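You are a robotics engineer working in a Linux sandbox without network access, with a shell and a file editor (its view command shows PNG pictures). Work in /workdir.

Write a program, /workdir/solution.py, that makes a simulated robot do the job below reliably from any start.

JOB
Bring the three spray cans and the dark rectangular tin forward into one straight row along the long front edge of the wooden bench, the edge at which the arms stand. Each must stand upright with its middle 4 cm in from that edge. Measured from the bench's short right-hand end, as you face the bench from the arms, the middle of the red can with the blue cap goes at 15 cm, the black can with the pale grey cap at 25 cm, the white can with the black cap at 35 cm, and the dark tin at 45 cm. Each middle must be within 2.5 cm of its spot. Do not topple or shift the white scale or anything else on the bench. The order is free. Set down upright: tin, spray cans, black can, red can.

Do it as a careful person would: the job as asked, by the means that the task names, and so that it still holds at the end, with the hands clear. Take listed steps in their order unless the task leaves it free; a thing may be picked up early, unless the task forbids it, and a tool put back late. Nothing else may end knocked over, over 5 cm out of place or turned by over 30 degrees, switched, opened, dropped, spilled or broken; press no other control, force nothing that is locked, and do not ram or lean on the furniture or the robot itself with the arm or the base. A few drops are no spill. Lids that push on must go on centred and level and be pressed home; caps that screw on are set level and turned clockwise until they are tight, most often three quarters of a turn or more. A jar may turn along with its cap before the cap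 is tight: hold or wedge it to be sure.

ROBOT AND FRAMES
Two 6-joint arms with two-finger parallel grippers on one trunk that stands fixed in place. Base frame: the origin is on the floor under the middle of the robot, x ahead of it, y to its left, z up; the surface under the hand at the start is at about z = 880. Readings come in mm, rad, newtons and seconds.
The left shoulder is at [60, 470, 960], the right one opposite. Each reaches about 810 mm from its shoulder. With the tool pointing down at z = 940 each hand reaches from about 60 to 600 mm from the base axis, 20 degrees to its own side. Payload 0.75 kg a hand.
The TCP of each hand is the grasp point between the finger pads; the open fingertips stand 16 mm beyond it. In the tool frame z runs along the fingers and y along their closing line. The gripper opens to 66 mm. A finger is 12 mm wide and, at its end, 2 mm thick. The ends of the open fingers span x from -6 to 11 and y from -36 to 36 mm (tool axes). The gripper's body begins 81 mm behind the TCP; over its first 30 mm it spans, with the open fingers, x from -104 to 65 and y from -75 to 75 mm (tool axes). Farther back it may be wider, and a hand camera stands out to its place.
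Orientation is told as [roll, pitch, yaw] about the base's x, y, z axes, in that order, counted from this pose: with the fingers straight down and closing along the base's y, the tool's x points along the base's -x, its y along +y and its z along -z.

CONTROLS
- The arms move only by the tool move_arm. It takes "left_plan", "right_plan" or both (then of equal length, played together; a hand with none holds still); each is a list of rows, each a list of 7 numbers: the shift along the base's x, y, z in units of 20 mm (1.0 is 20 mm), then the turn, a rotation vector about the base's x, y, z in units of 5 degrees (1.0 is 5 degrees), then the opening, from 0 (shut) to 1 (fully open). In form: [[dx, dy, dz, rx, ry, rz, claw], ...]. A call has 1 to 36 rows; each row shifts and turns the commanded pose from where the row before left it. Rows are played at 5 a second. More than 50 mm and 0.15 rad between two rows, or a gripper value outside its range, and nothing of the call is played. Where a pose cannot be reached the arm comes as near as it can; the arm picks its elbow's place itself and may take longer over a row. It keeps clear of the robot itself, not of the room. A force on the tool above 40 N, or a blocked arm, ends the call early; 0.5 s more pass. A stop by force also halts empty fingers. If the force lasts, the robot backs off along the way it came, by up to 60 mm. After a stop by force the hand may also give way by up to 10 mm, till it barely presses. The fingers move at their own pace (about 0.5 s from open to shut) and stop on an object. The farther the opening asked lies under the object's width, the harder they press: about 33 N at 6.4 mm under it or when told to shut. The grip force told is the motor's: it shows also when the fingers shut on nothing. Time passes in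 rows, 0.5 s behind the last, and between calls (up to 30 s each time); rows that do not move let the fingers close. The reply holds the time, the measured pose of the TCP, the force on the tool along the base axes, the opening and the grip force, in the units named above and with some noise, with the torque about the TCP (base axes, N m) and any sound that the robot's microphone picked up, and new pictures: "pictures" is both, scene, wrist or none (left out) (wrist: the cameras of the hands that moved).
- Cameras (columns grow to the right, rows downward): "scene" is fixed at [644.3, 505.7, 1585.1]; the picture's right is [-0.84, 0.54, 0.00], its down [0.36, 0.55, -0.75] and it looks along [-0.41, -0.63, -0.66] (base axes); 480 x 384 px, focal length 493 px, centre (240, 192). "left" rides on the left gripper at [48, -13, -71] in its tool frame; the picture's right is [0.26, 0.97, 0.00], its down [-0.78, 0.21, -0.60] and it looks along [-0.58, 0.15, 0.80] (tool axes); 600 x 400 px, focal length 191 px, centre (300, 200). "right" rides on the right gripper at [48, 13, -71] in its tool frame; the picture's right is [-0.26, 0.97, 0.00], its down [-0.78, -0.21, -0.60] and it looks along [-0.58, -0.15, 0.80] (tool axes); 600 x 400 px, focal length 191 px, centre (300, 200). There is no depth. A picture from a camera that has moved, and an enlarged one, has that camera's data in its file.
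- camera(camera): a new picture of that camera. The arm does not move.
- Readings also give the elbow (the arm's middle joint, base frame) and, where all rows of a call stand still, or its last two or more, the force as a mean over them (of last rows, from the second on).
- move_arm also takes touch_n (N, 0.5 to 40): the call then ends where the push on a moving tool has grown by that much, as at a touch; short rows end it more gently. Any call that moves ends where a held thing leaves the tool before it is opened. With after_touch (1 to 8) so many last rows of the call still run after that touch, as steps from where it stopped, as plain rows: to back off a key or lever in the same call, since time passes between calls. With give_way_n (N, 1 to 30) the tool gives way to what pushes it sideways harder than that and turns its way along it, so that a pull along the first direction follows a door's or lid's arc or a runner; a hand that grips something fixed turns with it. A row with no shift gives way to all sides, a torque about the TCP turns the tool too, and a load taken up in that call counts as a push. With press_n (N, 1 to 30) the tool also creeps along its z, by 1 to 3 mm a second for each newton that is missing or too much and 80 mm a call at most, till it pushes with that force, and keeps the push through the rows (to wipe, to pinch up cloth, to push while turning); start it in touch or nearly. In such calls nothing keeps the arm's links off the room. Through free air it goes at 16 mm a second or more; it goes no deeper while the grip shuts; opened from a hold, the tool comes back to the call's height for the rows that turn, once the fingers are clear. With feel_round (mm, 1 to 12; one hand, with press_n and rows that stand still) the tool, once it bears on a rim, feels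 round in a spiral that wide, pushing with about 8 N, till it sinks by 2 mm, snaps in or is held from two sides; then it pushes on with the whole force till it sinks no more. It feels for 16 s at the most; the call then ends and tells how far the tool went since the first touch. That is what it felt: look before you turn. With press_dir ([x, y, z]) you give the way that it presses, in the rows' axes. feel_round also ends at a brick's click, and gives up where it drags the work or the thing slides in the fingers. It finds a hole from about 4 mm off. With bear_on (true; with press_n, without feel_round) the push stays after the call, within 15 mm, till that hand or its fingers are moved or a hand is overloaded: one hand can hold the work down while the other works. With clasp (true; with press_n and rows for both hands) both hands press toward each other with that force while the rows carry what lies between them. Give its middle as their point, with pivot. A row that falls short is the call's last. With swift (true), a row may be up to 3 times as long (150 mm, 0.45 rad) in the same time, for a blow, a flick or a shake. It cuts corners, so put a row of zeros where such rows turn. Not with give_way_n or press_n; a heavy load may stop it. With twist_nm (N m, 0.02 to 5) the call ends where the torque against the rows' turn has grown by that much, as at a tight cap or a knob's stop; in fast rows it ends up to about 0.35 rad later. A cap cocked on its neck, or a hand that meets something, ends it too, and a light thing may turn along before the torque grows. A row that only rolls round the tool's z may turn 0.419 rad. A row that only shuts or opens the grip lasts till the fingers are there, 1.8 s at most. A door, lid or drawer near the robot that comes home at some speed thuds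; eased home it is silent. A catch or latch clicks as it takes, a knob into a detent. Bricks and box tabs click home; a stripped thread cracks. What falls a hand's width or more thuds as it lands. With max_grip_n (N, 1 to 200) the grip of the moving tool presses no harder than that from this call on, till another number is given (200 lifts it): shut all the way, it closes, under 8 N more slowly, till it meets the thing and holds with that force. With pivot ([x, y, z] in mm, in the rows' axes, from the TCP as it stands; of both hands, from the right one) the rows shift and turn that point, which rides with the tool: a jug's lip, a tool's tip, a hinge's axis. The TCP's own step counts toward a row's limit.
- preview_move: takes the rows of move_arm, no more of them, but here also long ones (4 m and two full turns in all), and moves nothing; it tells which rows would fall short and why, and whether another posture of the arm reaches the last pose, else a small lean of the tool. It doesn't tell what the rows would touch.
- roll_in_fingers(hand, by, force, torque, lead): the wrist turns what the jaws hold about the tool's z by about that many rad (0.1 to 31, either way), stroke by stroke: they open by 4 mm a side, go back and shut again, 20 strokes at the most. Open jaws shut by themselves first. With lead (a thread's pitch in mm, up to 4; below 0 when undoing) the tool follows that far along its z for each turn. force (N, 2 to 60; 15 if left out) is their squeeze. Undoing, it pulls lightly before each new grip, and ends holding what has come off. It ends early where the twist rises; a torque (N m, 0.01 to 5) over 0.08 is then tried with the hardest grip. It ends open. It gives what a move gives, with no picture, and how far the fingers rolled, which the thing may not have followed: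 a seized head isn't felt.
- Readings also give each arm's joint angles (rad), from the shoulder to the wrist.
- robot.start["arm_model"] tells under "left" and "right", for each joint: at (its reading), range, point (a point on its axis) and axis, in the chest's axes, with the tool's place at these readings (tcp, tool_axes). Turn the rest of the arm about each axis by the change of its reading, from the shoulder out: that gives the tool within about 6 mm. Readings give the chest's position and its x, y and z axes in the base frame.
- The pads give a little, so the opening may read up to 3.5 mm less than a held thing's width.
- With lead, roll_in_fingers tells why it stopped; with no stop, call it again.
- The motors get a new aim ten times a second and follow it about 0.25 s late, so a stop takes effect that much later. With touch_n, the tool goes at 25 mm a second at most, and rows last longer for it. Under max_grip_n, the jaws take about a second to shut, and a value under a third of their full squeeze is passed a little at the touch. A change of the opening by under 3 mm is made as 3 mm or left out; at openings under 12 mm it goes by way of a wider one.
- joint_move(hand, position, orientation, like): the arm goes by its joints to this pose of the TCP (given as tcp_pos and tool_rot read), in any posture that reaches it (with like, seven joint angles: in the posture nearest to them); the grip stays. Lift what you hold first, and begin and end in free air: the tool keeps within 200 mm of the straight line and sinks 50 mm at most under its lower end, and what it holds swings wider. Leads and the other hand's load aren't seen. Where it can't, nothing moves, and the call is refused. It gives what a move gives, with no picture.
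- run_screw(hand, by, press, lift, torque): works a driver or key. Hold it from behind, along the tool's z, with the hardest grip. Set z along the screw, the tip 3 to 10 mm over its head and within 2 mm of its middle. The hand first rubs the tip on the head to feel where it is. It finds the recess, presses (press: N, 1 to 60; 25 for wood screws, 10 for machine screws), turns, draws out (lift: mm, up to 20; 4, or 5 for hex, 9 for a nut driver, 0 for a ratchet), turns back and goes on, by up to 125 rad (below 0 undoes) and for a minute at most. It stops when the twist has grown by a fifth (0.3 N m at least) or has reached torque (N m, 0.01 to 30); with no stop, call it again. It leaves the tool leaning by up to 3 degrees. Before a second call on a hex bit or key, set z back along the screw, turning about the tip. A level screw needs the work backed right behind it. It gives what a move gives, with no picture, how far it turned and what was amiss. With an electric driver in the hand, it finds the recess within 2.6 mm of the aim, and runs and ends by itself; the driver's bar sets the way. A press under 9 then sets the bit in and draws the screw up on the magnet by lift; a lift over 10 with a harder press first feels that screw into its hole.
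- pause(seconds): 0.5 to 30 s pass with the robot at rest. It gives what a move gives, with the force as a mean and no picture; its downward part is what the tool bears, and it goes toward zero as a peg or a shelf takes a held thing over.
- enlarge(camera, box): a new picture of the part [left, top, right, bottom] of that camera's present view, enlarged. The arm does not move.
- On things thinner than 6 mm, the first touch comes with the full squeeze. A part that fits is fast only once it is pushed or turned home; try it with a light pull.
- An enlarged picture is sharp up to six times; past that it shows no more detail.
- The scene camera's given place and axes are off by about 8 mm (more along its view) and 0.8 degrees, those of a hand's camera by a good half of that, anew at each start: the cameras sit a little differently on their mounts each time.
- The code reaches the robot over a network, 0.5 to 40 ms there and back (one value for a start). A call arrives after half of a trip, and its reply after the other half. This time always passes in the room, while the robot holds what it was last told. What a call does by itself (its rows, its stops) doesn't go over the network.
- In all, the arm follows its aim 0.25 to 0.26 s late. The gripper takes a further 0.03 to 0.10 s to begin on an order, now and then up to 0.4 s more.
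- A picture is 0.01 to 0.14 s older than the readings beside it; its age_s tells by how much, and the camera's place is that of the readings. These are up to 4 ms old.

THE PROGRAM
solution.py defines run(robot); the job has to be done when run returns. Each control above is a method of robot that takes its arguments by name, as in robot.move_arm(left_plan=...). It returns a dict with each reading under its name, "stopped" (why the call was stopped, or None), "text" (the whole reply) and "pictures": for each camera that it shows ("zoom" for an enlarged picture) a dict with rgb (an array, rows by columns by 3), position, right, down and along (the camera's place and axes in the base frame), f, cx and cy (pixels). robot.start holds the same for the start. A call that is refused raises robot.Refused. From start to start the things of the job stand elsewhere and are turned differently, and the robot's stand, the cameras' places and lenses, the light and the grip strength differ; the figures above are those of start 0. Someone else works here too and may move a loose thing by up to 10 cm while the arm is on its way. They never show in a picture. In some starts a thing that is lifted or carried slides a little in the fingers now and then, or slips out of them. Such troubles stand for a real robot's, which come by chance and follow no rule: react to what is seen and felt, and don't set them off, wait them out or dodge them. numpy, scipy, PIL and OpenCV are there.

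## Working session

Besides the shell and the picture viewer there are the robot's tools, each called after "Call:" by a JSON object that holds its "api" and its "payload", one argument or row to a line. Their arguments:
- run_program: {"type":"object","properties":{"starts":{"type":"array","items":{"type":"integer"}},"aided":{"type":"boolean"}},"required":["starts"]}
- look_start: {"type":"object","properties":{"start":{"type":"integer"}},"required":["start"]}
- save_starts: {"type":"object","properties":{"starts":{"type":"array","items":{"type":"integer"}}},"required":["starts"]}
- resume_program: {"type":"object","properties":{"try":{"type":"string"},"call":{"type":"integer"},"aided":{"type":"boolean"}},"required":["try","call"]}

Start 0 reads:
clock: 0.0
left_tcp_pos: [285.9, 51.4, 1079.8]
left_tool_rot: [0.012, 0.007, 0.0]
left_wrist_force: [-0.7, -0.4, -1.0]
left_torque: [-0.01, 0.0, 0.08]
left_gripper_width: 66.1
left_finger_force: 0.1
left_joint angles: [1.077, 0.471, 0.0, 0.833, 0.0, 1.854, 1.075]
left_elbow: [149.9, 303.1, 1199.8]
right_tcp_pos: [349.2, -319.0, 1117.0]
right_tool_rot: [-0.005, 0.007, 0.002]
right_wrist_force: [-0.1, -0.1, -0.4]
right_torque: [0.01, -0.04, -0.01]
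right_gripper_width: 66.1
right_finger_force: 0.0
right_joint angles: [0.482, -0.091, 0.0, 1.485, -0.002, 1.756, 0.48]
right_elbow: [89.1, -455.1, 1263.8]
chest position: [-0.1, -0.0, 960.0]
chest axes: [[1.0, 0.0004, 0.0], [-0.0004, 1.0, 0.0], [0.0, 0.0, 1.0]]
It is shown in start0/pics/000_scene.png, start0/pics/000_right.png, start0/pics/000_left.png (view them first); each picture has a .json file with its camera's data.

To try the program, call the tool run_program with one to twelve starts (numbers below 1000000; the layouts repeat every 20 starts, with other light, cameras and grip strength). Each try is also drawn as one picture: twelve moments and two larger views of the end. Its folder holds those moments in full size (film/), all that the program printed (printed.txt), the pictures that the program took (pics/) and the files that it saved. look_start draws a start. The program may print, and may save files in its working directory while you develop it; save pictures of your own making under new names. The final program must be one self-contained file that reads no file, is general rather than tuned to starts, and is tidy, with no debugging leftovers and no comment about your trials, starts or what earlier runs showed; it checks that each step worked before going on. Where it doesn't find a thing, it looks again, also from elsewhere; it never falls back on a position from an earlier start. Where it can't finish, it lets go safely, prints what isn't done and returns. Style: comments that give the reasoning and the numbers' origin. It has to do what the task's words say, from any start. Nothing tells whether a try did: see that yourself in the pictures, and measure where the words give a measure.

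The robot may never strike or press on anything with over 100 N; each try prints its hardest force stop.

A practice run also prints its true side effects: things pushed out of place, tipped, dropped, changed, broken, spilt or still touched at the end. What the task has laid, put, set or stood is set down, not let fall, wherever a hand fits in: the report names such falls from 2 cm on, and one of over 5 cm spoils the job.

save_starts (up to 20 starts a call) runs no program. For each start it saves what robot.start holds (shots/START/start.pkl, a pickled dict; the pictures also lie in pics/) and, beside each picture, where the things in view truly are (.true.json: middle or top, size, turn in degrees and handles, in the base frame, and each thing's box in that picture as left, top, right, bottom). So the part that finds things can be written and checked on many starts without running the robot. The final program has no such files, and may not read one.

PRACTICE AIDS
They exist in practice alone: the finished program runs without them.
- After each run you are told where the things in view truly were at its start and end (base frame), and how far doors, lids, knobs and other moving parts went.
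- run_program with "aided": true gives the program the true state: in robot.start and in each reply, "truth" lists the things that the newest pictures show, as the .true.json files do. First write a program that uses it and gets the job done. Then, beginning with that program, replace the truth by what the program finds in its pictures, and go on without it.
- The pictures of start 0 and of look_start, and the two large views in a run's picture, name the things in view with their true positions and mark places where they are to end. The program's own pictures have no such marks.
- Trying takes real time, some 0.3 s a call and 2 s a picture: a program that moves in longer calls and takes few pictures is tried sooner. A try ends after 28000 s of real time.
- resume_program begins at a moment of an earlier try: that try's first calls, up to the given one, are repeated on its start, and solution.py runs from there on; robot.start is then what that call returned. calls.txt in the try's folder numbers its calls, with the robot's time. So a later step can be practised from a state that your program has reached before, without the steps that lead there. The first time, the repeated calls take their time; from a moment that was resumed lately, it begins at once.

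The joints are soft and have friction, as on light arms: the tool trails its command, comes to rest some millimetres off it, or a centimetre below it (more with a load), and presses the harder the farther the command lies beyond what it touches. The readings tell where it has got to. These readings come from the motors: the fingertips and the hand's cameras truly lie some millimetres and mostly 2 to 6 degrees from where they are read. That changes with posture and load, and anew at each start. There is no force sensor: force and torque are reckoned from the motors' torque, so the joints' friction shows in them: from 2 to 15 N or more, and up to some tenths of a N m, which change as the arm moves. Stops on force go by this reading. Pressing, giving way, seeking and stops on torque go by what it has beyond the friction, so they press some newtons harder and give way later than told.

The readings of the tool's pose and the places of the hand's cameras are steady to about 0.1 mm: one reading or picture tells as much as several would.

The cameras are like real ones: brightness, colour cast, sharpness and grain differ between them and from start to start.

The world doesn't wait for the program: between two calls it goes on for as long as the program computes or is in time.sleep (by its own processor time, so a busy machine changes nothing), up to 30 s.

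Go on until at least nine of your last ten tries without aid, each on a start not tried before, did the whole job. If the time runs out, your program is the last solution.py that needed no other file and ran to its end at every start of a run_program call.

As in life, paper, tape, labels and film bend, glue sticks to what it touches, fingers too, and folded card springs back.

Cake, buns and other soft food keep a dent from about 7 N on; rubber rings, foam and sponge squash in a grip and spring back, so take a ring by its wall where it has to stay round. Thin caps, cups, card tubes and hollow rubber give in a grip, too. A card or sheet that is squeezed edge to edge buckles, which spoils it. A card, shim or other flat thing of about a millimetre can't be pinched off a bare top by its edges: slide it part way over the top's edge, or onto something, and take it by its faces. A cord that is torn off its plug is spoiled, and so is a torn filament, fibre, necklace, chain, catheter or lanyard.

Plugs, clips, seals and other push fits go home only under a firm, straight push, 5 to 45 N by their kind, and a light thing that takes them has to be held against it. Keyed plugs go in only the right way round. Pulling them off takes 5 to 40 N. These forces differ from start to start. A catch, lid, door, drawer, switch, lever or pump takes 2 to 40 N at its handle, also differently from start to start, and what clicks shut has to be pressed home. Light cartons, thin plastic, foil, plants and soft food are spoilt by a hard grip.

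```bash
cd /workdir; ls -laR . | head -50; cat start0/pics/*.json; nproc; free -g; python3 -V
```

```text
.:
total 16
drwxr-xr-x  4 agent agent 4096 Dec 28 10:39 .
drwxr-xr-x 22 root  root  4096 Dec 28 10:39 ..
drwxr-xr-x  2 agent agent 4096 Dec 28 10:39 pics
drwxr-xr-x  3 agent agent 4096 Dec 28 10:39 start0

./pics:
total 8
drwxr-xr-x 2 agent agent 4096 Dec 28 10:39 .
drwxr-xr-x 4 agent agent 4096 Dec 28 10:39 ..

./start0:
total 12
drwxr-xr-x 3 agent agent 4096 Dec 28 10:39 .
drwxr-xr-x 4 agent agent 4096 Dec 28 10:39 ..
drwxr-xr-x 2 agent agent 4096 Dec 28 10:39 pics

./start0/pics:
total 944
drwxr-xr-x 2 agent agent   4096 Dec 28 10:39 .
drwxr-xr-x 3 agent agent   4096 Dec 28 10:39 ..
-rw-r--r-- 1 agent agent    193 Jan  1  1970 000_left.json
-rw-r--r-- 1 agent agent 350630 Jan  1  1970 000_left.png
-rw-r--r-- 1 agent agent    198 Jan  1  1970 000_right.json
-rw-r--r-- 1 agent agent 320449 Jan  1  1970 000_right.png
-rw-r--r-- 1 agent agent    195 Jan  1  1970 000_scene.json
-rw-r--r-- 1 agent agent 268258 Jan  1  1970 000_scene.png
{"position": [238.1, 37.6, 1150.7], "right": [-0.2547, 0.9669, 0.0125], "down": [0.7803, 0.198, 0.5932], "along": [0.5711, 0.1608, -0.805], "f": 190.7, "cx": 300.0, "cy": 200.0, "age_s": 0.109}{"position": [300.8, -305.6, 1188.5], "right": [0.2553, 0.9669, -0.0081], "down": [0.7802, -0.201, 0.5923], "along": [0.5711, -0.1575, -0.8056], "f": 190.7, "cx": 300.0, "cy": 200.0, "age_s": 0.107}{"position": [644.3, 505.7, 1585.1], "right": [-0.8387, 0.5445, 0.0], "down": [0.3597, 0.554, -0.7508], "along": [-0.4089, -0.6298, -0.6605], "f": 492.9, "cx": 240.0, "cy": 192.0, "age_s": 0.111}2
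               total        used        free      shared  buff/cache   available
Mem:               3           0           3           0           0           3
Swap:              0           0           0
Python 3.13.15
```

View /workdir/start0/pics/000_scene.png

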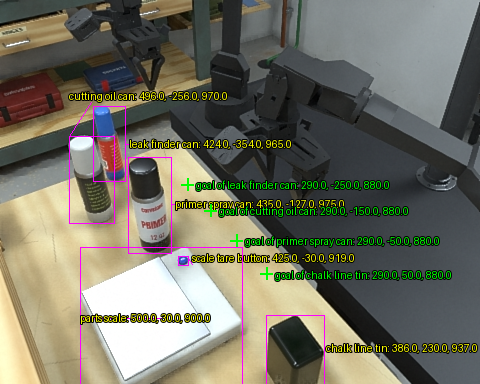

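View /workdir/start0/pics/000_right.png

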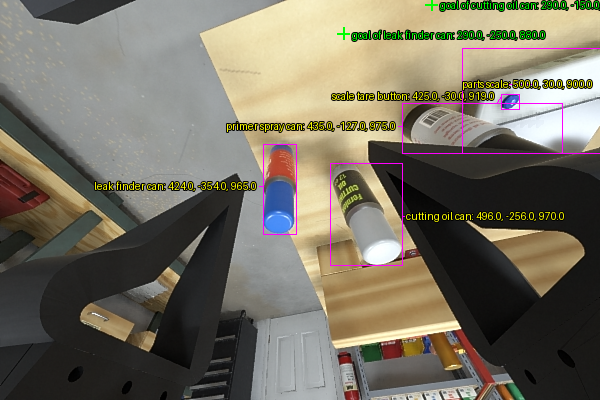

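View /workdir/start0/pics/000_left.png

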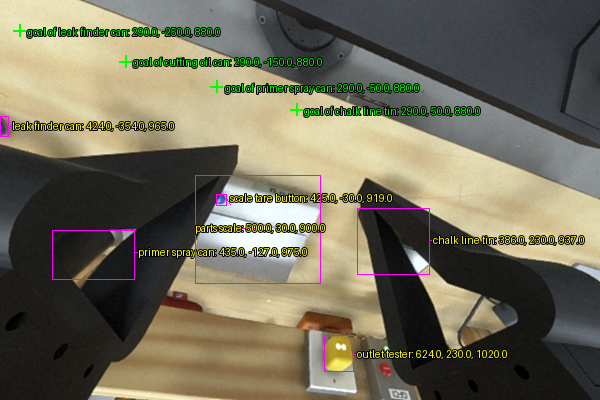

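Call:
{"api": "save_starts", "payload": {
  "starts": [0,1,2,3,4,5,6,7,8,9,10,11,12,13,14,15,16,17,18,19]
}}

```text
shots/0: start.pkl, pics/000_scene.true.json, pics/000_right.true.json, pics/000_left.true.json
shots/1: start.pkl, pics/000_scene.true.json, pics/000_right.true.json, pics/000_left.true.json
shots/2: start.pkl, pics/000_scene.true.json, pics/000_right.true.json, pics/000_left.true.json
shots/3: start.pkl, pics/000_scene.true.json, pics/000_right.true.json, pics/000_left.true.json
shots/4: start.pkl, pics/000_scene.true.json, pics/000_right.true.json, pics/000_left.true.json
shots/5: start.pkl, pics/000_scene.true.json, pics/000_right.true.json, pics/000_left.true.json
shots/6: start.pkl, pics/000_scene.true.json, pics/000_right.true.json, pics/000_left.true.json
shots/7: start.pkl, pics/000_scene.true.json, pics/000_right.true.json, pics/000_left.true.json
shots/8: start.pkl, pics/000_scene.true.json, pics/000_right.true.json, pics/000_left.true.json
shots/9: start.pkl, pics/000_scene.true.json, pics/000_right.true.json, pics/000_left.true.json
shots/10: start.pkl, pics/000_scene.true.json, pics/000_right.true.json, pics/000_left.true.json
shots/11: start.pkl, pics/000_scene.true.json, pics/000_right.true.json, pics/000_left.true.json
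shots/12: start.pkl, pics/000_scene.true.json, pics/000_right.true.json, pics/000_left.true.json
shots/13: start.pkl, pics/000_scene.true.json, pics/000_right.true.json, pics/000_left.true.json
shots/14: start.pkl, pics/000_scene.true.json, pics/000_right.true.json, pics/000_left.true.json
shots/15: start.pkl, pics/000_scene.true.json, pics/000_right.true.json, pics/000_left.true.json
shots/16: start.pkl, pics/000_scene.true.json, pics/000_right.true.json, pics/000_left.true.json
shots/17: start.pkl, pics/000_scene.true.json, pics/000_right.true.json, pics/000_left.true.json
shots/18: start.pkl, pics/000_scene.true.json, pics/000_right.true.json, pics/000_left.true.json
shots/19: start.pkl, pics/000_scene.true.json, pics/000_right.true.json, pics/000_left.true.json
```

```bash
cd /workdir; ls shots/0/pics; cat shots/0/pics/000_scene.true.json; echo; python3 -c "
import pickle,pprint
s=pickle.load(open('shots/0/start.pkl','rb'))
for k,v in s.items():
    if k=='pictures':
        for c,p in v.items(): print(c,{a:(b.shape if a=='rgb' else b) for a,b in p.items()})
    else: print(k,':'); pprint.pprint(v,width=200)
"; pip list 2>/dev/null
```

```text
000_left.json
000_left.png
000_left.true.json
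000_right.json
000_right.png
000_right.true.json
000_scene.json
000_scene.png
000_scene.true.json
{"time_s": 0.0, "things": [{"name": "chalk line tin", "centre": [386.0, 230.0, 937.0], "size": [70.0, 50.0, 115.0], "yaw": -94.0, "tilt": 0, "foot_top_z": [880.0, 995.0], "box": [266, 315, 324, 384]}, {"name": "primer spray can", "centre": [435.0, -127.0, 975.0], "size": [56.0, 56.0, 190.0], "yaw": 173.0, "tilt": 0, "foot_top_z": [880.0, 1070.0], "box": [128, 157, 171, 253]}, {"name": "cutting oil can", "centre": [496.0, -256.0, 970.0], "size": [52.0, 52.0, 180.0], "yaw": -52.0, "tilt": 0, "foot_top_z": [880.0, 1060.0], "box": [69, 136, 114, 223]}, {"name": "leak finder can", "centre": [424.0, -354.0, 965.0], "size": [40.0, 40.0, 170.0], "yaw": -24.0, "tilt": 0, "foot_top_z": [880.0, 1050.0], "box": [93, 106, 125, 181]}, {"name": "scale tare button", "centre": [425.0, -30.0, 919.0], "handles": [[425.0, -30.0, 923.0]], "moves": "slides", "axis": [0.0, 0.0, -1.0], "now": -0.0, "shut_open": [0.0, 4.0], "box": [178, 256, 188, 265]}, {"name": "parts scale", "centre": [500.0, 30.0, 900.0], "size": [190.0, 200.0, 41.0], "yaw": -90.0, "tilt": 0, "foot_top_z": [880.0, 921.0], "box": [80, 247, 242, 384]}, {"name": "outlet tester", "centre": [624.0, 230.0, 1020.0], "size": [34.0, 40.0, 69.0], "yaw": -90.0, "tilt": 90, "foot_top_z": [1000.0, 1040.0]}]}
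stopped :
None
text :
('clock: 0.0\n'
 'left_tcp_pos: [285.9, 51.4, 1079.8]\n'
 'left_tool_rot: [0.012, 0.007, 0.0]\n'
 'left_wrist_force: [-0.7, -0.4, -1.0]\n'
 'left_torque: [-0.01, 0.0, 0.08]\n'
 'left_gripper_width: 66.1\n'
 'left_finger_force: 0.1\n'
 'left_joint angles: [1.077, 0.471, 0.0, 0.833, 0.0, 1.854, 1.075]\n'
 'left_elbow: [149.9, 303.1, 1199.8]\n'
 'right_tcp_pos: [349.2, -319.0, 1117.0]\n'
 'right_tool_rot: [-0.005, 0.007, 0.002]\n'
 'right_wrist_force: [-0.1, -0.1, -0.4]\n'
 'right_torque: [0.01, -0.04, -0.01]\n'
 'right_gripper_width: 66.1\n'
 'right_finger_force: 0.0\n'
 'right_joint angles: [0.482, -0.091, 0.0, 1.485, -0.002, 1.756, 0.48]\n'
 'right_elbow: [89.1, -455.1, 1263.8]\n'
 'chest position: [-0.1, -0.0, 960.0]\n'
 'chest axes: [[1.0, 0.0004, 0.0], [-0.0004, 1.0, 0.0], [0.0, 0.0, 1.0]]')
clock :
0.0
left_tcp_pos :
[285.9, 51.4, 1079.8]
left_tool_rot :
[0.012, 0.007, 0.0]
left_wrist_force :
[-0.7, -0.4, -1.0]
left_torque :
[-0.01, 0.0, 0.08]
left_gripper_width :
66.1
left_finger_force :
0.1
left_joint angles :
[1.077, 0.471, 0.0, 0.833, 0.0, 1.854, 1.075]
left_elbow :
[149.9, 303.1, 1199.8]
right_tcp_pos :
[349.2, -319.0, 1117.0]
right_tool_rot :
[-0.005, 0.007, 0.002]
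right_wrist_force :
[-0.1, -0.1, -0.4]
right_torque :
[0.01, -0.04, -0.01]
right_gripper_width :
66.1
right_finger_force :
0.0
right_joint angles :
[0.482, -0.091, 0.0, 1.485, -0.002, 1.756, 0.48]
right_elbow :
[89.1, -455.1, 1263.8]
chest position :
[-0.1, -0.0, 960.0]
chest axes :
[[1.0, 0.0004, 0.0], [-0.0004, 1.0, 0.0], [0.0, 0.0, 1.0]]
scene {'position': array([ 644.3,  505.7, 1585.1]), 'right': array([-0.8387,  0.5445,  0.    ]), 'down': array([ 0.3597,  0.554 , -0.7508]), 'along': array([-0.4089, -0.6298, -0.6605]), 'f': 492.9, 'cx': 240.0, 'cy': 192.0, 'age_s': 0.111, 'rgb': (384, 480, 3)}
right {'position': array([ 300.8, -305.6, 1188.5]), 'right': array([ 0.2553,  0.9669, -0.0081]), 'down': array([ 0.7802, -0.201 ,  0.5923]), 'along': array([ 0.5711, -0.1575, -0.8056]), 'f': 190.7, 'cx': 300.0, 'cy': 200.0, 'age_s': 0.107, 'rgb': (400, 600, 3)}
left {'position': array([ 238.1,   37.6, 1150.7]), 'right': array([-0.2547,  0.9669,  0.0125]), 'down': array([0.7803, 0.198 , 0.5932]), 'along': array([ 0.5711,  0.1608, -0.805 ]), 'f': 190.7, 'cx': 300.0, 'cy': 200.0, 'age_s': 0.109, 'rgb': (400, 600, 3)}
arm_model :
{'left': {'at': [1.076, 0.47141, 0.0, 0.832, 0.0, 1.85267, 1.07495],
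          'axis': [[0.0, 0.0, -1.0], [0.8801, 0.4748, 0.0], [0.0, 0.0, 0.0], [0.8801, 0.4748, 0.0], [-0.4579, 0.8488, -0.2643], [0.8801, 0.4748, -0.0001], [0.0069, -0.0127, 0.9999]],
          'point': [[60.0, 470.0, -48.0], [60.0, 470.0, 0.0], [60.0, 470.0, 0.0], [149.9, 303.4, 240.2], [241.5, 133.6, 293.1], [287.3, 48.8, 319.5], [286.5, 50.1, 214.8]],
          'range': [[-3.05433, 3.05433], [-1.81514, 1.22173], [0.0, 0.0], [0.03491, 3.10669], [-3.05433, 3.05433], [-1.8326, 2.19911], [-3.05433, 3.05433]],
          'slides': [False, False, False, False, False, False, False],
          'tcp': [286.0, 51.3, 119.8],
          'tool_axes': [[-1.0, 0.0004, 0.0061], [0.0005, 0.9999, 0.0127], [-0.0061, 0.0127, -0.9999]]},
 'right': {'at': [0.48223, -0.08988, 0.0, 1.48475, -0.00157, 1.75563, 0.47962],
           'axis': [[0.0, 0.0, 1.0], [-0.4638, 0.886, 0.0], [0.0, 0.0, 0.0], [-0.4638, 0.886, 0.0], [0.8723, 0.4566, 0.1751], [-0.4635, 0.8861, -0.0015], [-0.007, -0.0054, -1.0]],
           'point': [[60.0, -470.0, -48.1], [60.0, -470.0, 0.0], [60.0, -470.0, 0.0], [88.7, -455.0, 304.1], [263.1, -363.7, 339.2], [350.3, -318.0, 356.7], [349.6, -318.6, 251.9]],
           'range': [[-3.05433, 3.05433], [-1.81514, 1.22173], [0.0, 0.0], [0.03491, 3.10669], [-3.05433, 3.05433], [-1.8326, 2.19911], [-3.05433, 3.05433]],
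           'slides': [False, False, False, False, False, False, False],
           'tcp': [349.0, -319.1, 156.9],
           'tool_axes': [[-1.0, -0.0016, 0.0063], [-0.0017, 1.0, -0.0054], [-0.0062, -0.0054, -1.0]]}}
```

```bash
cd /workdir; python3 -c "
import pickle,numpy as np
from PIL import Image
ims=[pickle.load(open(f'shots/{i}/start.pkl','rb'))['pictures']['scene']['rgb'] for i in range(20)]
print([i.shape for i in ims])
for k in range(2):
    rows=[np.hstack(ims[k*10+r*4:k*10+r*4+4] if r<2 else ims[k*10+8:k*10+10]+[ims[0]*0]*2) for r in range(3)]
    Image.fromarray(np.vstack(rows)).save(f'pics/m{k}.png')
"
```

```text
[(384, 480, 3), (384, 480, 3), (384, 480, 3), (384, 480, 3), (384, 480, 3), (384, 480, 3), (384, 480, 3), (384, 480, 3), (384, 480, 3), (384, 480, 3), (384, 480, 3), (384, 480, 3), (384, 480, 3), (384, 480, 3), (384, 480, 3), (384, 480, 3), (384, 480, 3), (384, 480, 3), (384, 480, 3), (384, 480, 3)]
```

View /workdir/pics/m0.png

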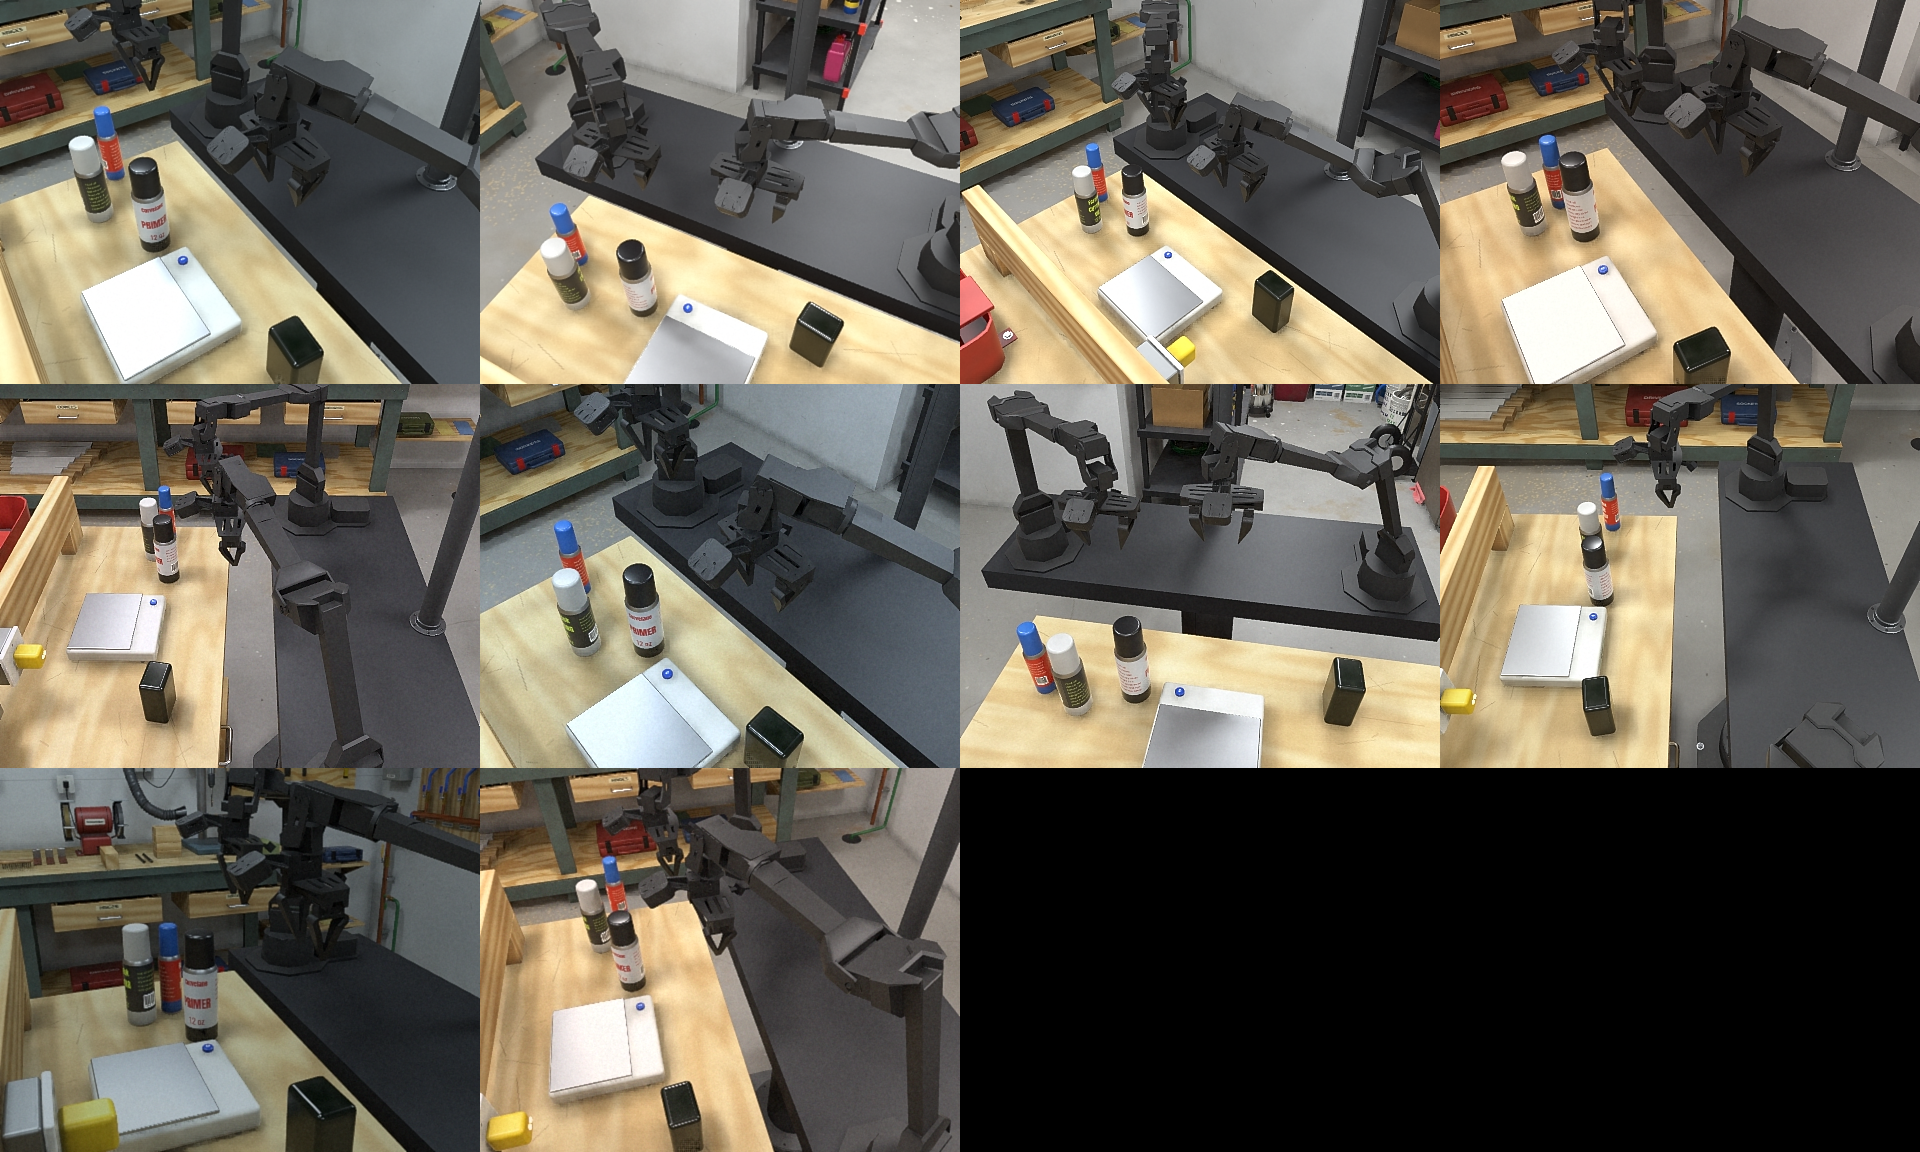

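View /workdir/pics/m1.png

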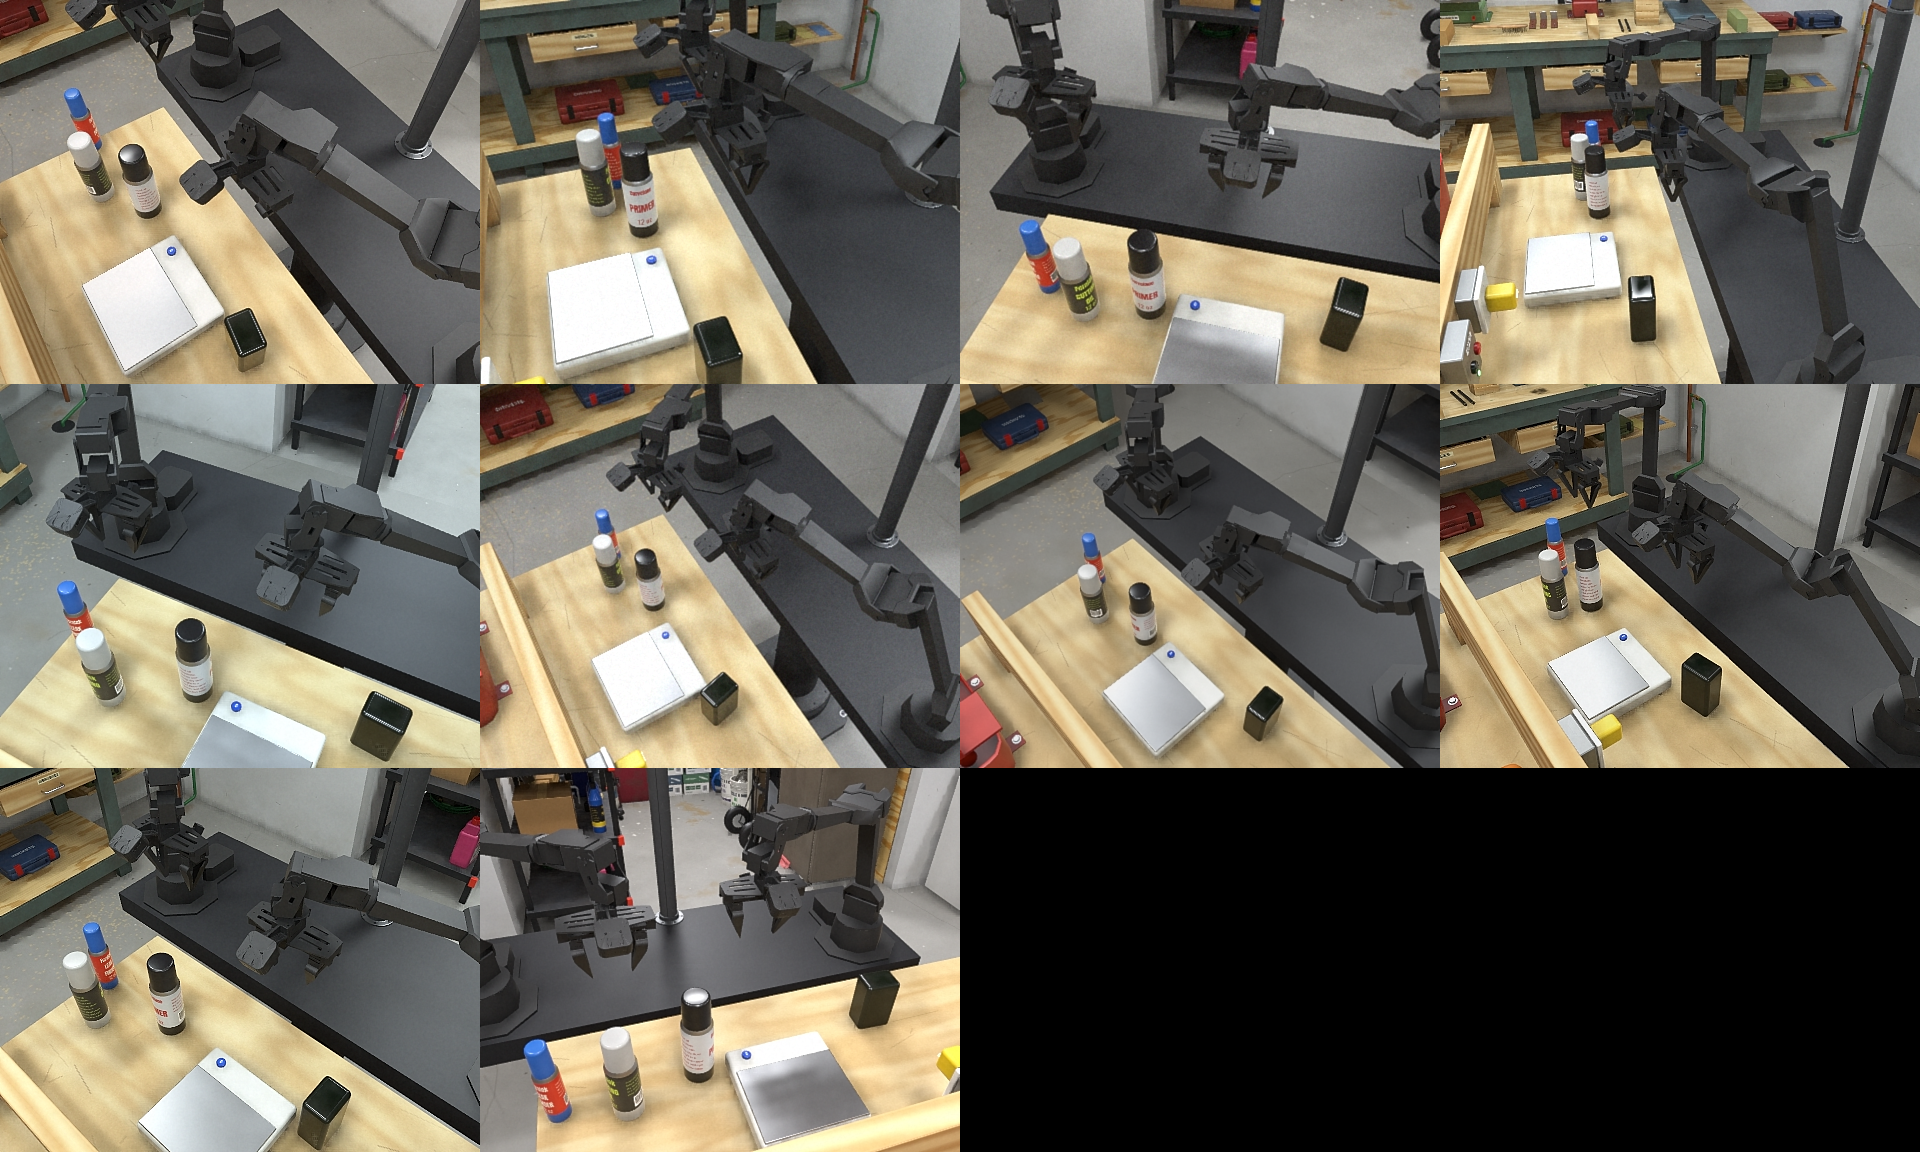

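```bash
cd /workdir; python3 -c "
import pickle,json,numpy as np
for i in range(20):
    s=pickle.load(open(f'shots/{i}/start.pkl','rb'))
    d={}
    for c in ['scene','left','right']:
        for t in json.load(open(f'shots/{i}/pics/000_{c}.true.json'))['things']: d[t['name']]=t
    print(i,'L',s['left_tcp_pos'],'R',s['right_tcp_pos'],s['chest position'],s['chest axes'][0],'cam',s['pictures']['scene']['position'],s['pictures']['scene']['along'],s['pictures']['scene']['f'],s['pictures']['left']['f'],s['pictures']['right']['f'])
    for n,t in sorted(d.items()): print('    ',n,t['centre'],t.get('size'),t.get('yaw'),t.get('foot_top_z'))
"; python3 -c "
import scipy,cv2,numpy,PIL;print(scipy.__version__,cv2.__version__,numpy.__version__,PIL.__version__)"; python3 -c "import torch"; python3 -c "import matplotlib"; python3 -c "import sklearn"
```

```text
0 L [285.9, 51.4, 1079.8] R [349.2, -319.0, 1117.0] [-0.1, -0.0, 960.0] [1.0, 0.0004, 0.0] cam [ 644.3  505.7 1585.1] [-0.4089 -0.6298 -0.6605] 492.9 190.7 190.7
     chalk line tin [386.0, 230.0, 937.0] [70.0, 50.0, 115.0] -94.0 [880.0, 995.0]
     cutting oil can [496.0, -256.0, 970.0] [52.0, 52.0, 180.0] -52.0 [880.0, 1060.0]
     leak finder can [424.0, -354.0, 965.0] [40.0, 40.0, 170.0] -24.0 [880.0, 1050.0]
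     outlet tester [624.0, 230.0, 1020.0] [34.0, 40.0, 69.0] -90.0 [1000.0, 1040.0]
     parts scale [500.0, 30.0, 900.0] [190.0, 200.0, 41.0] -90.0 [880.0, 921.0]
     primer spray can [435.0, -127.0, 975.0] [56.0, 56.0, 190.0] 173.0 [880.0, 1070.0]
     scale tare button [425.0, -30.0, 919.0] None None None
1 L [277.4, 84.7, 1080.7] R [315.2, -161.8, 1081.6] [0.0, 0.1, 960.0] [1.0, 0.0, 0.0] cam [ 751.3  234.1 1660.4] [-0.6031 -0.2927 -0.742 ] 437.8 190.7 190.7
     chalk line tin [381.0, 250.0, 937.0] [70.0, 50.0, 115.0] -100.0 [880.0, 995.0]
     cutting oil can [487.0, -198.0, 970.0] [52.0, 52.0, 180.0] -119.0 [880.0, 1060.0]
     leak finder can [411.0, -254.0, 965.0] [40.0, 40.0, 170.0] 12.0 [880.0, 1050.0]
     outlet tester [624.0, 280.0, 1020.0] [34.0, 40.0, 69.0] -90.0 [1000.0, 1040.0]
     parts scale [500.0, 80.0, 900.0] [190.0, 200.0, 41.0] -90.0 [880.0, 921.0]
     primer spray can [440.0, -72.0, 975.0] [56.0, 56.0, 190.0] -134.0 [880.0, 1070.0]
     scale tare button [425.0, 20.0, 919.0] None None None
2 L [287.8, 40.8, 1079.4] R [280.9, -216.5, 1132.9] [-0.1, 0.1, 960.0] [1.0, 0.0004, 0.0] cam [ 924.8  621.1 1810.6] [-0.5231 -0.5625 -0.6403] 527.5 190.7 190.7
     chalk line tin [364.0, 226.0, 937.0] [70.0, 50.0, 115.0] 88.0 [880.0, 995.0]
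     cutting oil can [480.0, -261.0, 970.0] [52.0, 52.0, 180.0] -161.0 [880.0, 1060.0]
     leak finder can [402.0, -337.0, 965.0] [40.0, 40.0, 170.0] -77.0 [880.0, 1050.0]
     outlet tester [624.0, 230.0, 1020.0] [34.0, 40.0, 69.0] -90.0 [1000.0, 1040.0]
     parts scale [500.0, 30.0, 900.0] [190.0, 200.0, 41.0] -90.0 [880.0, 921.0]
     primer spray can [402.0, -174.0, 975.0] [56.0, 56.0, 190.0] 77.0 [880.0, 1070.0]
     scale tare button [425.0, -30.0, 919.0] None None None
3 L [260.5, 128.5, 1116.6] R [310.3, -170.5, 1081.8] [-0.1, -0.0, 960.1] [1.0, 0.0, 0.0] cam [ 635.7  584.2 1580.7] [-0.3897 -0.6249 -0.6765] 471.3 190.7 190.7
     chalk line tin [433.0, 317.0, 937.0] [70.0, 50.0, 115.0] 173.0 [880.0, 995.0]
     cutting oil can [540.0, -130.0, 970.0] [52.0, 52.0, 180.0] 90.0 [880.0, 1060.0]
1.16.1 4.12.0 2.3.5 12.3.0Traceback (most recent call last):
  File "<string>", line 9, in <module>
    for n,t in sorted(d.items()): print('    ',n,t['centre'],t.get('size'),t.get('yaw'),t.get('foot_top_z'))
                                                 ~^^^^^^^^^^
KeyError: 'centre'
Traceback (most recent call last):
  File "<string>", line 1, in <module>
    import torch
ModuleNotFoundError: No module named 'torch'
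Traceback (most recent call last):
  File "<string>", line 1, in <module>
    import matplotlib
ModuleNotFoundError: No module named 'matplotlib'
Traceback (most recent call last):
  File "<string>", line 1, in <module>
    import sklearn
ModuleNotFoundError: No module named 'sklearn'
```

```bash
cd /workdir; python3 -c "
import pickle,json,numpy as np
names=set()
for i in range(20):
    s=pickle.load(open(f'shots/{i}/start.pkl','rb'))
    d={}
    for c in ['scene','left','right']:
        for t in json.load(open(f'shots/{i}/pics/000_{c}.true.json'))['things']: d[t['name']]=t
    print(i,'L',s['left_tcp_pos'],'R',s['right_tcp_pos'],s['chest position'][2],'cam',s['pictures']['scene']['position'],s['pictures']['scene']['f'],s['pictures']['left']['f'])
    print('    ',' | '.join(f\"{n[:6]} {[int(v) for v in t['centre']]} {t.get('yaw')}\" for n,t in sorted(d.items()) if 'centre' in t and n not in ('scale tare button','outlet tester')))
    for n,t in d.items():
        if n not in names: names.add(n); print('   NEW',t)
"
```

```text
0 L [285.9, 51.4, 1079.8] R [349.2, -319.0, 1117.0] 960.0 cam [ 644.3  505.7 1585.1] 492.9 190.7
     chalk  [386, 230, 937] -94.0 | cuttin [496, -256, 970] -52.0 | leak f [424, -354, 965] -24.0 | parts  [500, 30, 900] -90.0 | primer [435, -127, 975] 173.0
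   NEW {'name': 'chalk line tin', 'centre': [386.0, 230.0, 937.0], 'size': [70.0, 50.0, 115.0], 'yaw': -94.0, 'tilt': 0, 'foot_top_z': [880.0, 995.0]}
   NEW {'name': 'primer spray can', 'centre': [435.0, -127.0, 975.0], 'size': [56.0, 56.0, 190.0], 'yaw': 173.0, 'tilt': 0, 'foot_top_z': [880.0, 1070.0], 'box': [402, 103, 562, 153]}
   NEW {'name': 'cutting oil can', 'centre': [496.0, -256.0, 970.0], 'size': [52.0, 52.0, 180.0], 'yaw': -52.0, 'tilt': 0, 'foot_top_z': [880.0, 1060.0], 'box': [330, 163, 402, 265]}
   NEW {'name': 'leak finder can', 'centre': [424.0, -354.0, 965.0], 'size': [40.0, 40.0, 170.0], 'yaw': -24.0, 'tilt': 0, 'foot_top_z': [880.0, 1050.0], 'box': [263, 144, 296, 234]}
   NEW {'name': 'scale tare button', 'centre': [425.0, -30.0, 919.0], 'handles': [[425.0, -30.0, 923.0]], 'moves': 'slides', 'axis': [0.0, 0.0, -1.0], 'now': -0.0, 'shut_open': [0.0, 4.0], 'box': [501, 94, 519, 109]}
   NEW {'name': 'parts scale', 'centre': [500.0, 30.0, 900.0], 'size': [190.0, 200.0, 41.0], 'yaw': -90.0, 'tilt': 0, 'foot_top_z': [880.0, 921.0], 'box': [462, 48, 600, 153]}
   NEW {'name': 'outlet tester', 'centre': [624.0, 230.0, 1020.0], 'size': [34.0, 40.0, 69.0], 'yaw': -90.0, 'tilt': 90, 'foot_top_z': [1000.0, 1040.0]}
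1 L [277.4, 84.7, 1080.7] R [315.2, -161.8, 1081.6] 960.0 cam [ 751.3  234.1 1660.4] 437.8 190.7
     chalk  [381, 250, 937] -100.0 | cuttin [487, -198, 970] -119.0 | leak f [411, -254, 965] 12.0 | parts  [500, 80, 900] -90.0 | primer [440, -72, 975] -134.0
2 L [287.8, 40.8, 1079.4] R [280.9, -216.5, 1132.9] 960.0 cam [ 924.8  621.1 1810.6] 527.5 190.7
     chalk  [364, 226, 937] 88.0 | cuttin [480, -261, 970] -161.0 | leak f [402, -337, 965] -77.0 | parts  [500, 30, 900] -90.0 | primer [402, -174, 975] 77.0
3 L [260.5, 128.5, 1116.6] R [310.3, -170.5, 1081.8] 960.1 cam [ 635.7  584.2 1580.7] 471.3 190.7
     chalk  [433, 317, 937] 173.0 | cuttin [540, -130, 970] 90.0 | leak f [467, -168, 965] 26.0 | parts  [550, 130, 900] -90.0 | primer [456, -62, 975] -89.0
   NEW {'name': 'island north edge', 'top': [380.0, 850.0, 880.0], 'size': [2100.0, 130.0], 'yaw': 90.0}
4 L [284.8, 56.4, 1105.2] R [340.3, -243.9, 1082.0] 960.1 cam [ 252.8  934.9 1791.2] 527.5 190.7
     chalk  [423, 299, 937] -99.0 | cuttin [506, -207, 970] -115.0 | leak f [476, -289, 965] -73.0 | parts  [550, 80, 900] -90.0 | primer [456, -116, 975] 114.0
5 L [287.7, 38.6, 1080.0] R [276.0, -222.6, 1165.2] 959.9 cam [ 663.7  378.1 1615. ] 501.9 190.7
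     chalk  [396, 179, 937] -84.0 | cuttin [485, -197, 970] 88.0 | leak f [421, -325, 965] -30.0 | parts  [500, 30, 900] -90.0 | primer [400, -121, 975] 133.0
6 L [284.6, 59.1, 1104.3] R [307.9, -175.6, 1081.0] 959.9 cam [ 971.6  128.1 1586.4] 434.0 190.7
     chalk  [490, 310, 937] 180.0 | cuttin [558, -168, 970] -94.0 | leak f [529, -243, 965] -11.0 | parts  [600, 80, 900] -90.0 | primer [513, -68, 975] -150.0
7 L [335.0, 709.6, 1072.6] R [315.0, -161.9, 1081.6] 959.9 cam [ 263.6  770.7 1876. ] 527.5 190.7
     chalk  [433, 293, 937] 101.0 | cuttin [498, -130, 970] 176.0 | label  [528, 850, 920] -90.0 | label  [615, 694, 918] None | label  [578, 850, 964] None | label  [686, 670, 1020] -90.0 | leak f [469, -253, 965] 124.0 | moistu [373, 1050, 894] -180.0 | moistu [415, 1053, 914] None | new la [500, 985, 890] -90.0 | parts  [550, 130, 900] -90.0 | primer [469, -11, 975] 5.0 | print  [508, 805, 934] None
   NEW {'name': 'print button', 'centre': [508.0, 805.0, 934.0], 'handles': [[508.0, 805.0, 938.0]], 'moves': 'slides', 'axis': [0.0, 0.0, -1.0], 'now': -0.0, 'shut_open': [0.0, 4.0]}
   NEW {'name': 'label printer lid', 'centre': [578.0, 850.0, 964.0], 'handles': [[522.0, 850.0, 964.0]], 'moves': 'turns', 'axis': [0.0, 1.0, 0.0], 'pivot': [630.0, 850.0, 964.0], 'now': -0.0, 'shut_open': [0.0, 95.0]}
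   NEW {'name': 'label printer', 'centre': [528.0, 850.0, 920.0], 'size': [140.0, 205.0, 80.0], 'yaw': -90.0, 'tilt': 0, 'foot_top_z': [880.0, 960.0]}
   NEW {'name': 'label printer cord', 'centre': [615.0, 694.0, 918.0], 'corners': [[559.0, 678.0, 900.0], [572.0, 669.0, 908.0], [683.0, 669.0, 958.0], [600.0, 779.0, 900.0]], 'top_z': 990.0}
   NEW {'name': 'label printer plug', 'centre': [686.0, 670.0, 1020.0], 'size': [30.0, 36.0, 45.0], 'yaw': -90.0, 'tilt': 90, 'foot_top_z': [1002.0, 1038.0]}
   NEW {'name': 'new label tape cassette', 'centre': [500.0, 985.0, 890.0], 'size': [80.0, 60.0, 20.0], 'yaw': -90.0, 'tilt': 0, 'foot_top_z': [880.0, 900.0]}
   NEW {'name': 'moisture meter switch', 'centre': [415.0, 1053.0, 914.0], 'handles': [[415.0, 1054.0, 918.0]], 'moves': 'turns', 'axis': [1.0, 0.0, 0.0], 'pivot': [415.0, 1050.0, 908.0], 'now': -0.0, 'shut_open': [0.0, 50.0]}
   NEW {'name': 'moisture meter', 'centre': [373.0, 1050.0, 894.0], 'size': [134.0, 50.0, 28.0], 'yaw': -180.0, 'tilt': 0, 'foot_top_z': [880.0, 908.0]}
8 L [284.8, 55.3, 1079.4] R [296.0, -194.0, 1104.3] 960.0 cam [ 624.   700.4 1337.2] 527.5 190.7
     chalk  [375, 275, 937] -86.0 | cuttin [490, -180, 970] 90.0 | leak f [429, -202, 965] -96.0 | parts  [500, 80, 900] -90.0 | primer [405, -83, 975] 147.0
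9 L [278.3, 81.6, 1080.2] R [314.5, -162.6, 1081.0] 960.0 cam [ 400.8  657.  1601.7] 439.5 190.7
     chalk  [384, 330, 937] 94.0 | cuttin [495, -171, 970] 100.0 | leak f [443, -276, 965] 82.0 | parts  [500, 130, 900] -90.0 | primer [434, -32, 975] 132.0
10 L [287.7, 39.9, 1079.9] R [294.7, -296.6, 1158.7] 960.0 cam [ 529.7  365.7 1742.9] 476.3 190.7
     chalk  [404, 191, 937] -100.0 | cuttin [477, -252, 970] -5.0 | leak f [441, -381, 965] -112.0 | parts  [500, 30, 900] -90.0 | primer [412, -163, 975] -55.0
11 L [277.0, 86.6, 1080.2] R [263.8, -120.9, 1109.1] 960.1 cam [ 499.1  663.8 1523.2] 492.2 190.7
     chalk  [385, 305, 937] -90.0 | cuttin [482, -139, 970] -92.0 | leak f [440, -212, 965] -63.0 | parts  [500, 130, 900] -90.0 | primer [415, -52, 975] -180.0
12 L [288.8, 30.3, 1079.0] R [296.7, -294.6, 1155.5] 960.0 cam [ 853.    76.3 1618. ] 465.6 190.7
     chalk  [399, 216, 937] -11.0 | cuttin [455, -226, 970] 155.0 | leak f [421, -310, 965] 52.0 | parts  [500, 30, 900] -90.0 | primer [423, -113, 975] 92.0
13 L [280.6, 73.9, 1080.2] R [350.4, -228.7, 1081.6] 959.8 cam [ 441.1  986.5 1676.3] 527.5 190.7
     chalk  [370, 271, 937] 86.0 | cuttin [459, -224, 970] 23.0 | leak f [424, -322, 965] -126.0 | parts  [500, 80, 900] -90.0 | primer [426, -135, 975] -58.0
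14 L [289.7, 21.3, 1079.4] R [310.6, -323.2, 1082.6] 959.8 cam [ 773.8  151.  1700.3] 508.3 190.7
     chalk  [363, 196, 937] 85.0 | cuttin [486, -250, 970] 71.0 | leak f [414, -356, 965] 109.0 | parts  [500, 30, 900] -90.0 | primer [409, -116, 975] -126.0
15 L [283.0, 64.7, 1106.2] R [350.3, -227.8, 1082.1] 960.0 cam [ 658.3  581.5 1972.1] 527.5 190.7
     chalk  [450, 222, 937] 14.0 | cuttin [514, -192, 970] -112.0 | leak f [480, -280, 965] 90.0 | parts  [550, 80, 900] -90.0 | primer [451, -97, 975] -91.0
16 L [284.1, 58.1, 1079.6] R [290.2, -203.2, 1148.1] 960.0 cam [ 780.4  499.2 1974.5] 527.5 190.7
     chalk  [383, 264, 937] 7.0 | cuttin [474, -201, 970] 25.0 | leak f [409, -292, 965] 80.0 | parts  [500, 80, 900] -90.0 | primer [425, -75, 975] 71.0
17 L [289.9, 20.3, 1080.0] R [346.9, -334.9, 1109.3] 960.2 cam [ 830.2  712.1 1761.1] 527.5 190.7
     chalk  [380, 191, 937] 103.0 | cuttin [490, -230, 970] 90.0 | leak f [415, -371, 965] 79.0 | parts  [500, 30, 900] -90.0 | primer [410, -207, 975] -85.0
18 L [285.2, 55.1, 1080.1] R [276.3, -221.7, 1130.5] 960.1 cam [ 719.9  327.3 1638.8] 463.9 190.7
     chalk  [395, 216, 937] -1.0 | cuttin [498, -257, 970] -100.0 | leak f [423, -315, 965] -171.0 | parts  [500, 80, 900] -90.0 | primer [409, -130, 975] 83.0
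19 L [275.1, 91.8, 1081.4] R [303.7, -182.9, 1081.4] 959.9 cam [ 924.4 -184.8 1550.6] 439.3 190.7
     chalk  [379, 306, 937] -93.0 | cuttin [448, -198, 970] 20.0 | leak f [424, -312, 965] 52.0 | parts  [500, 80, 900] -90.0 | primer [407, -65, 975] 171.0
```

Call:
{"api": "look_start", "payload": {
  "start": 3
}}

```text
clock: 0.0
left_tcp_pos: [260.5, 128.5, 1116.6]
left_tool_rot: [0.011, 0.005, 0.0]
left_wrist_force: [0.1, -0.3, -0.2]
left_torque: [-0.07, -0.03, -0.02]
left_gripper_width: 66.1
left_finger_force: 0.2
left_joint angles: [1.04, 0.161, 0.0, 1.175, 0.0, 1.819, 1.04]
left_elbow: [114.2, 377.9, 1246.9]
right_tcp_pos: [310.3, -170.5, 1081.8]
right_tool_rot: [-0.009, 0.007, 0.002]
right_wrist_force: [-0.2, 0.2, -0.1]
right_torque: [0.01, -0.04, -0.03]
right_gripper_width: 66.1
right_finger_force: 0.0
right_joint angles: [0.874, 0.117, 0.0, 1.353, 0.0, 1.684, 0.873]
right_elbow: [120.2, -398.2, 1250.7]
chest position: [-0.1, -0.0, 960.1]
chest axes: [[1.0, 0.0, 0.0], [0.0, 1.0, 0.0], [0.0, 0.0, 1.0]]
pictures: runs/002_start3/pics/000_scene.png, runs/002_start3/pics/000_right.png, runs/002_start3/pics/000_left.png
```

View /workdir/runs/002_start3/pics/000_scene.png

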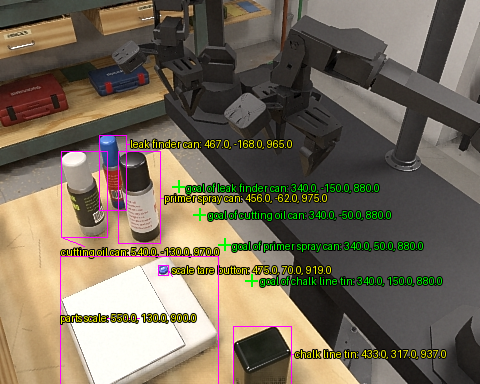

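```bash
cd /workdir; python3 -c "
import pickle,numpy as np
from PIL import Image
S=[pickle.load(open(f'shots/{i}/start.pkl','rb'))['pictures'] for i in range(20)]
rows=[np.hstack([S[i]['right']['rgb'],S[i]['left']['rgb'],S[i+1]['right']['rgb']]) for i in (3,6,8)]
Image.fromarray(np.vstack(rows)).save('pics/w0.png')
"
```

```text
(no output)
```

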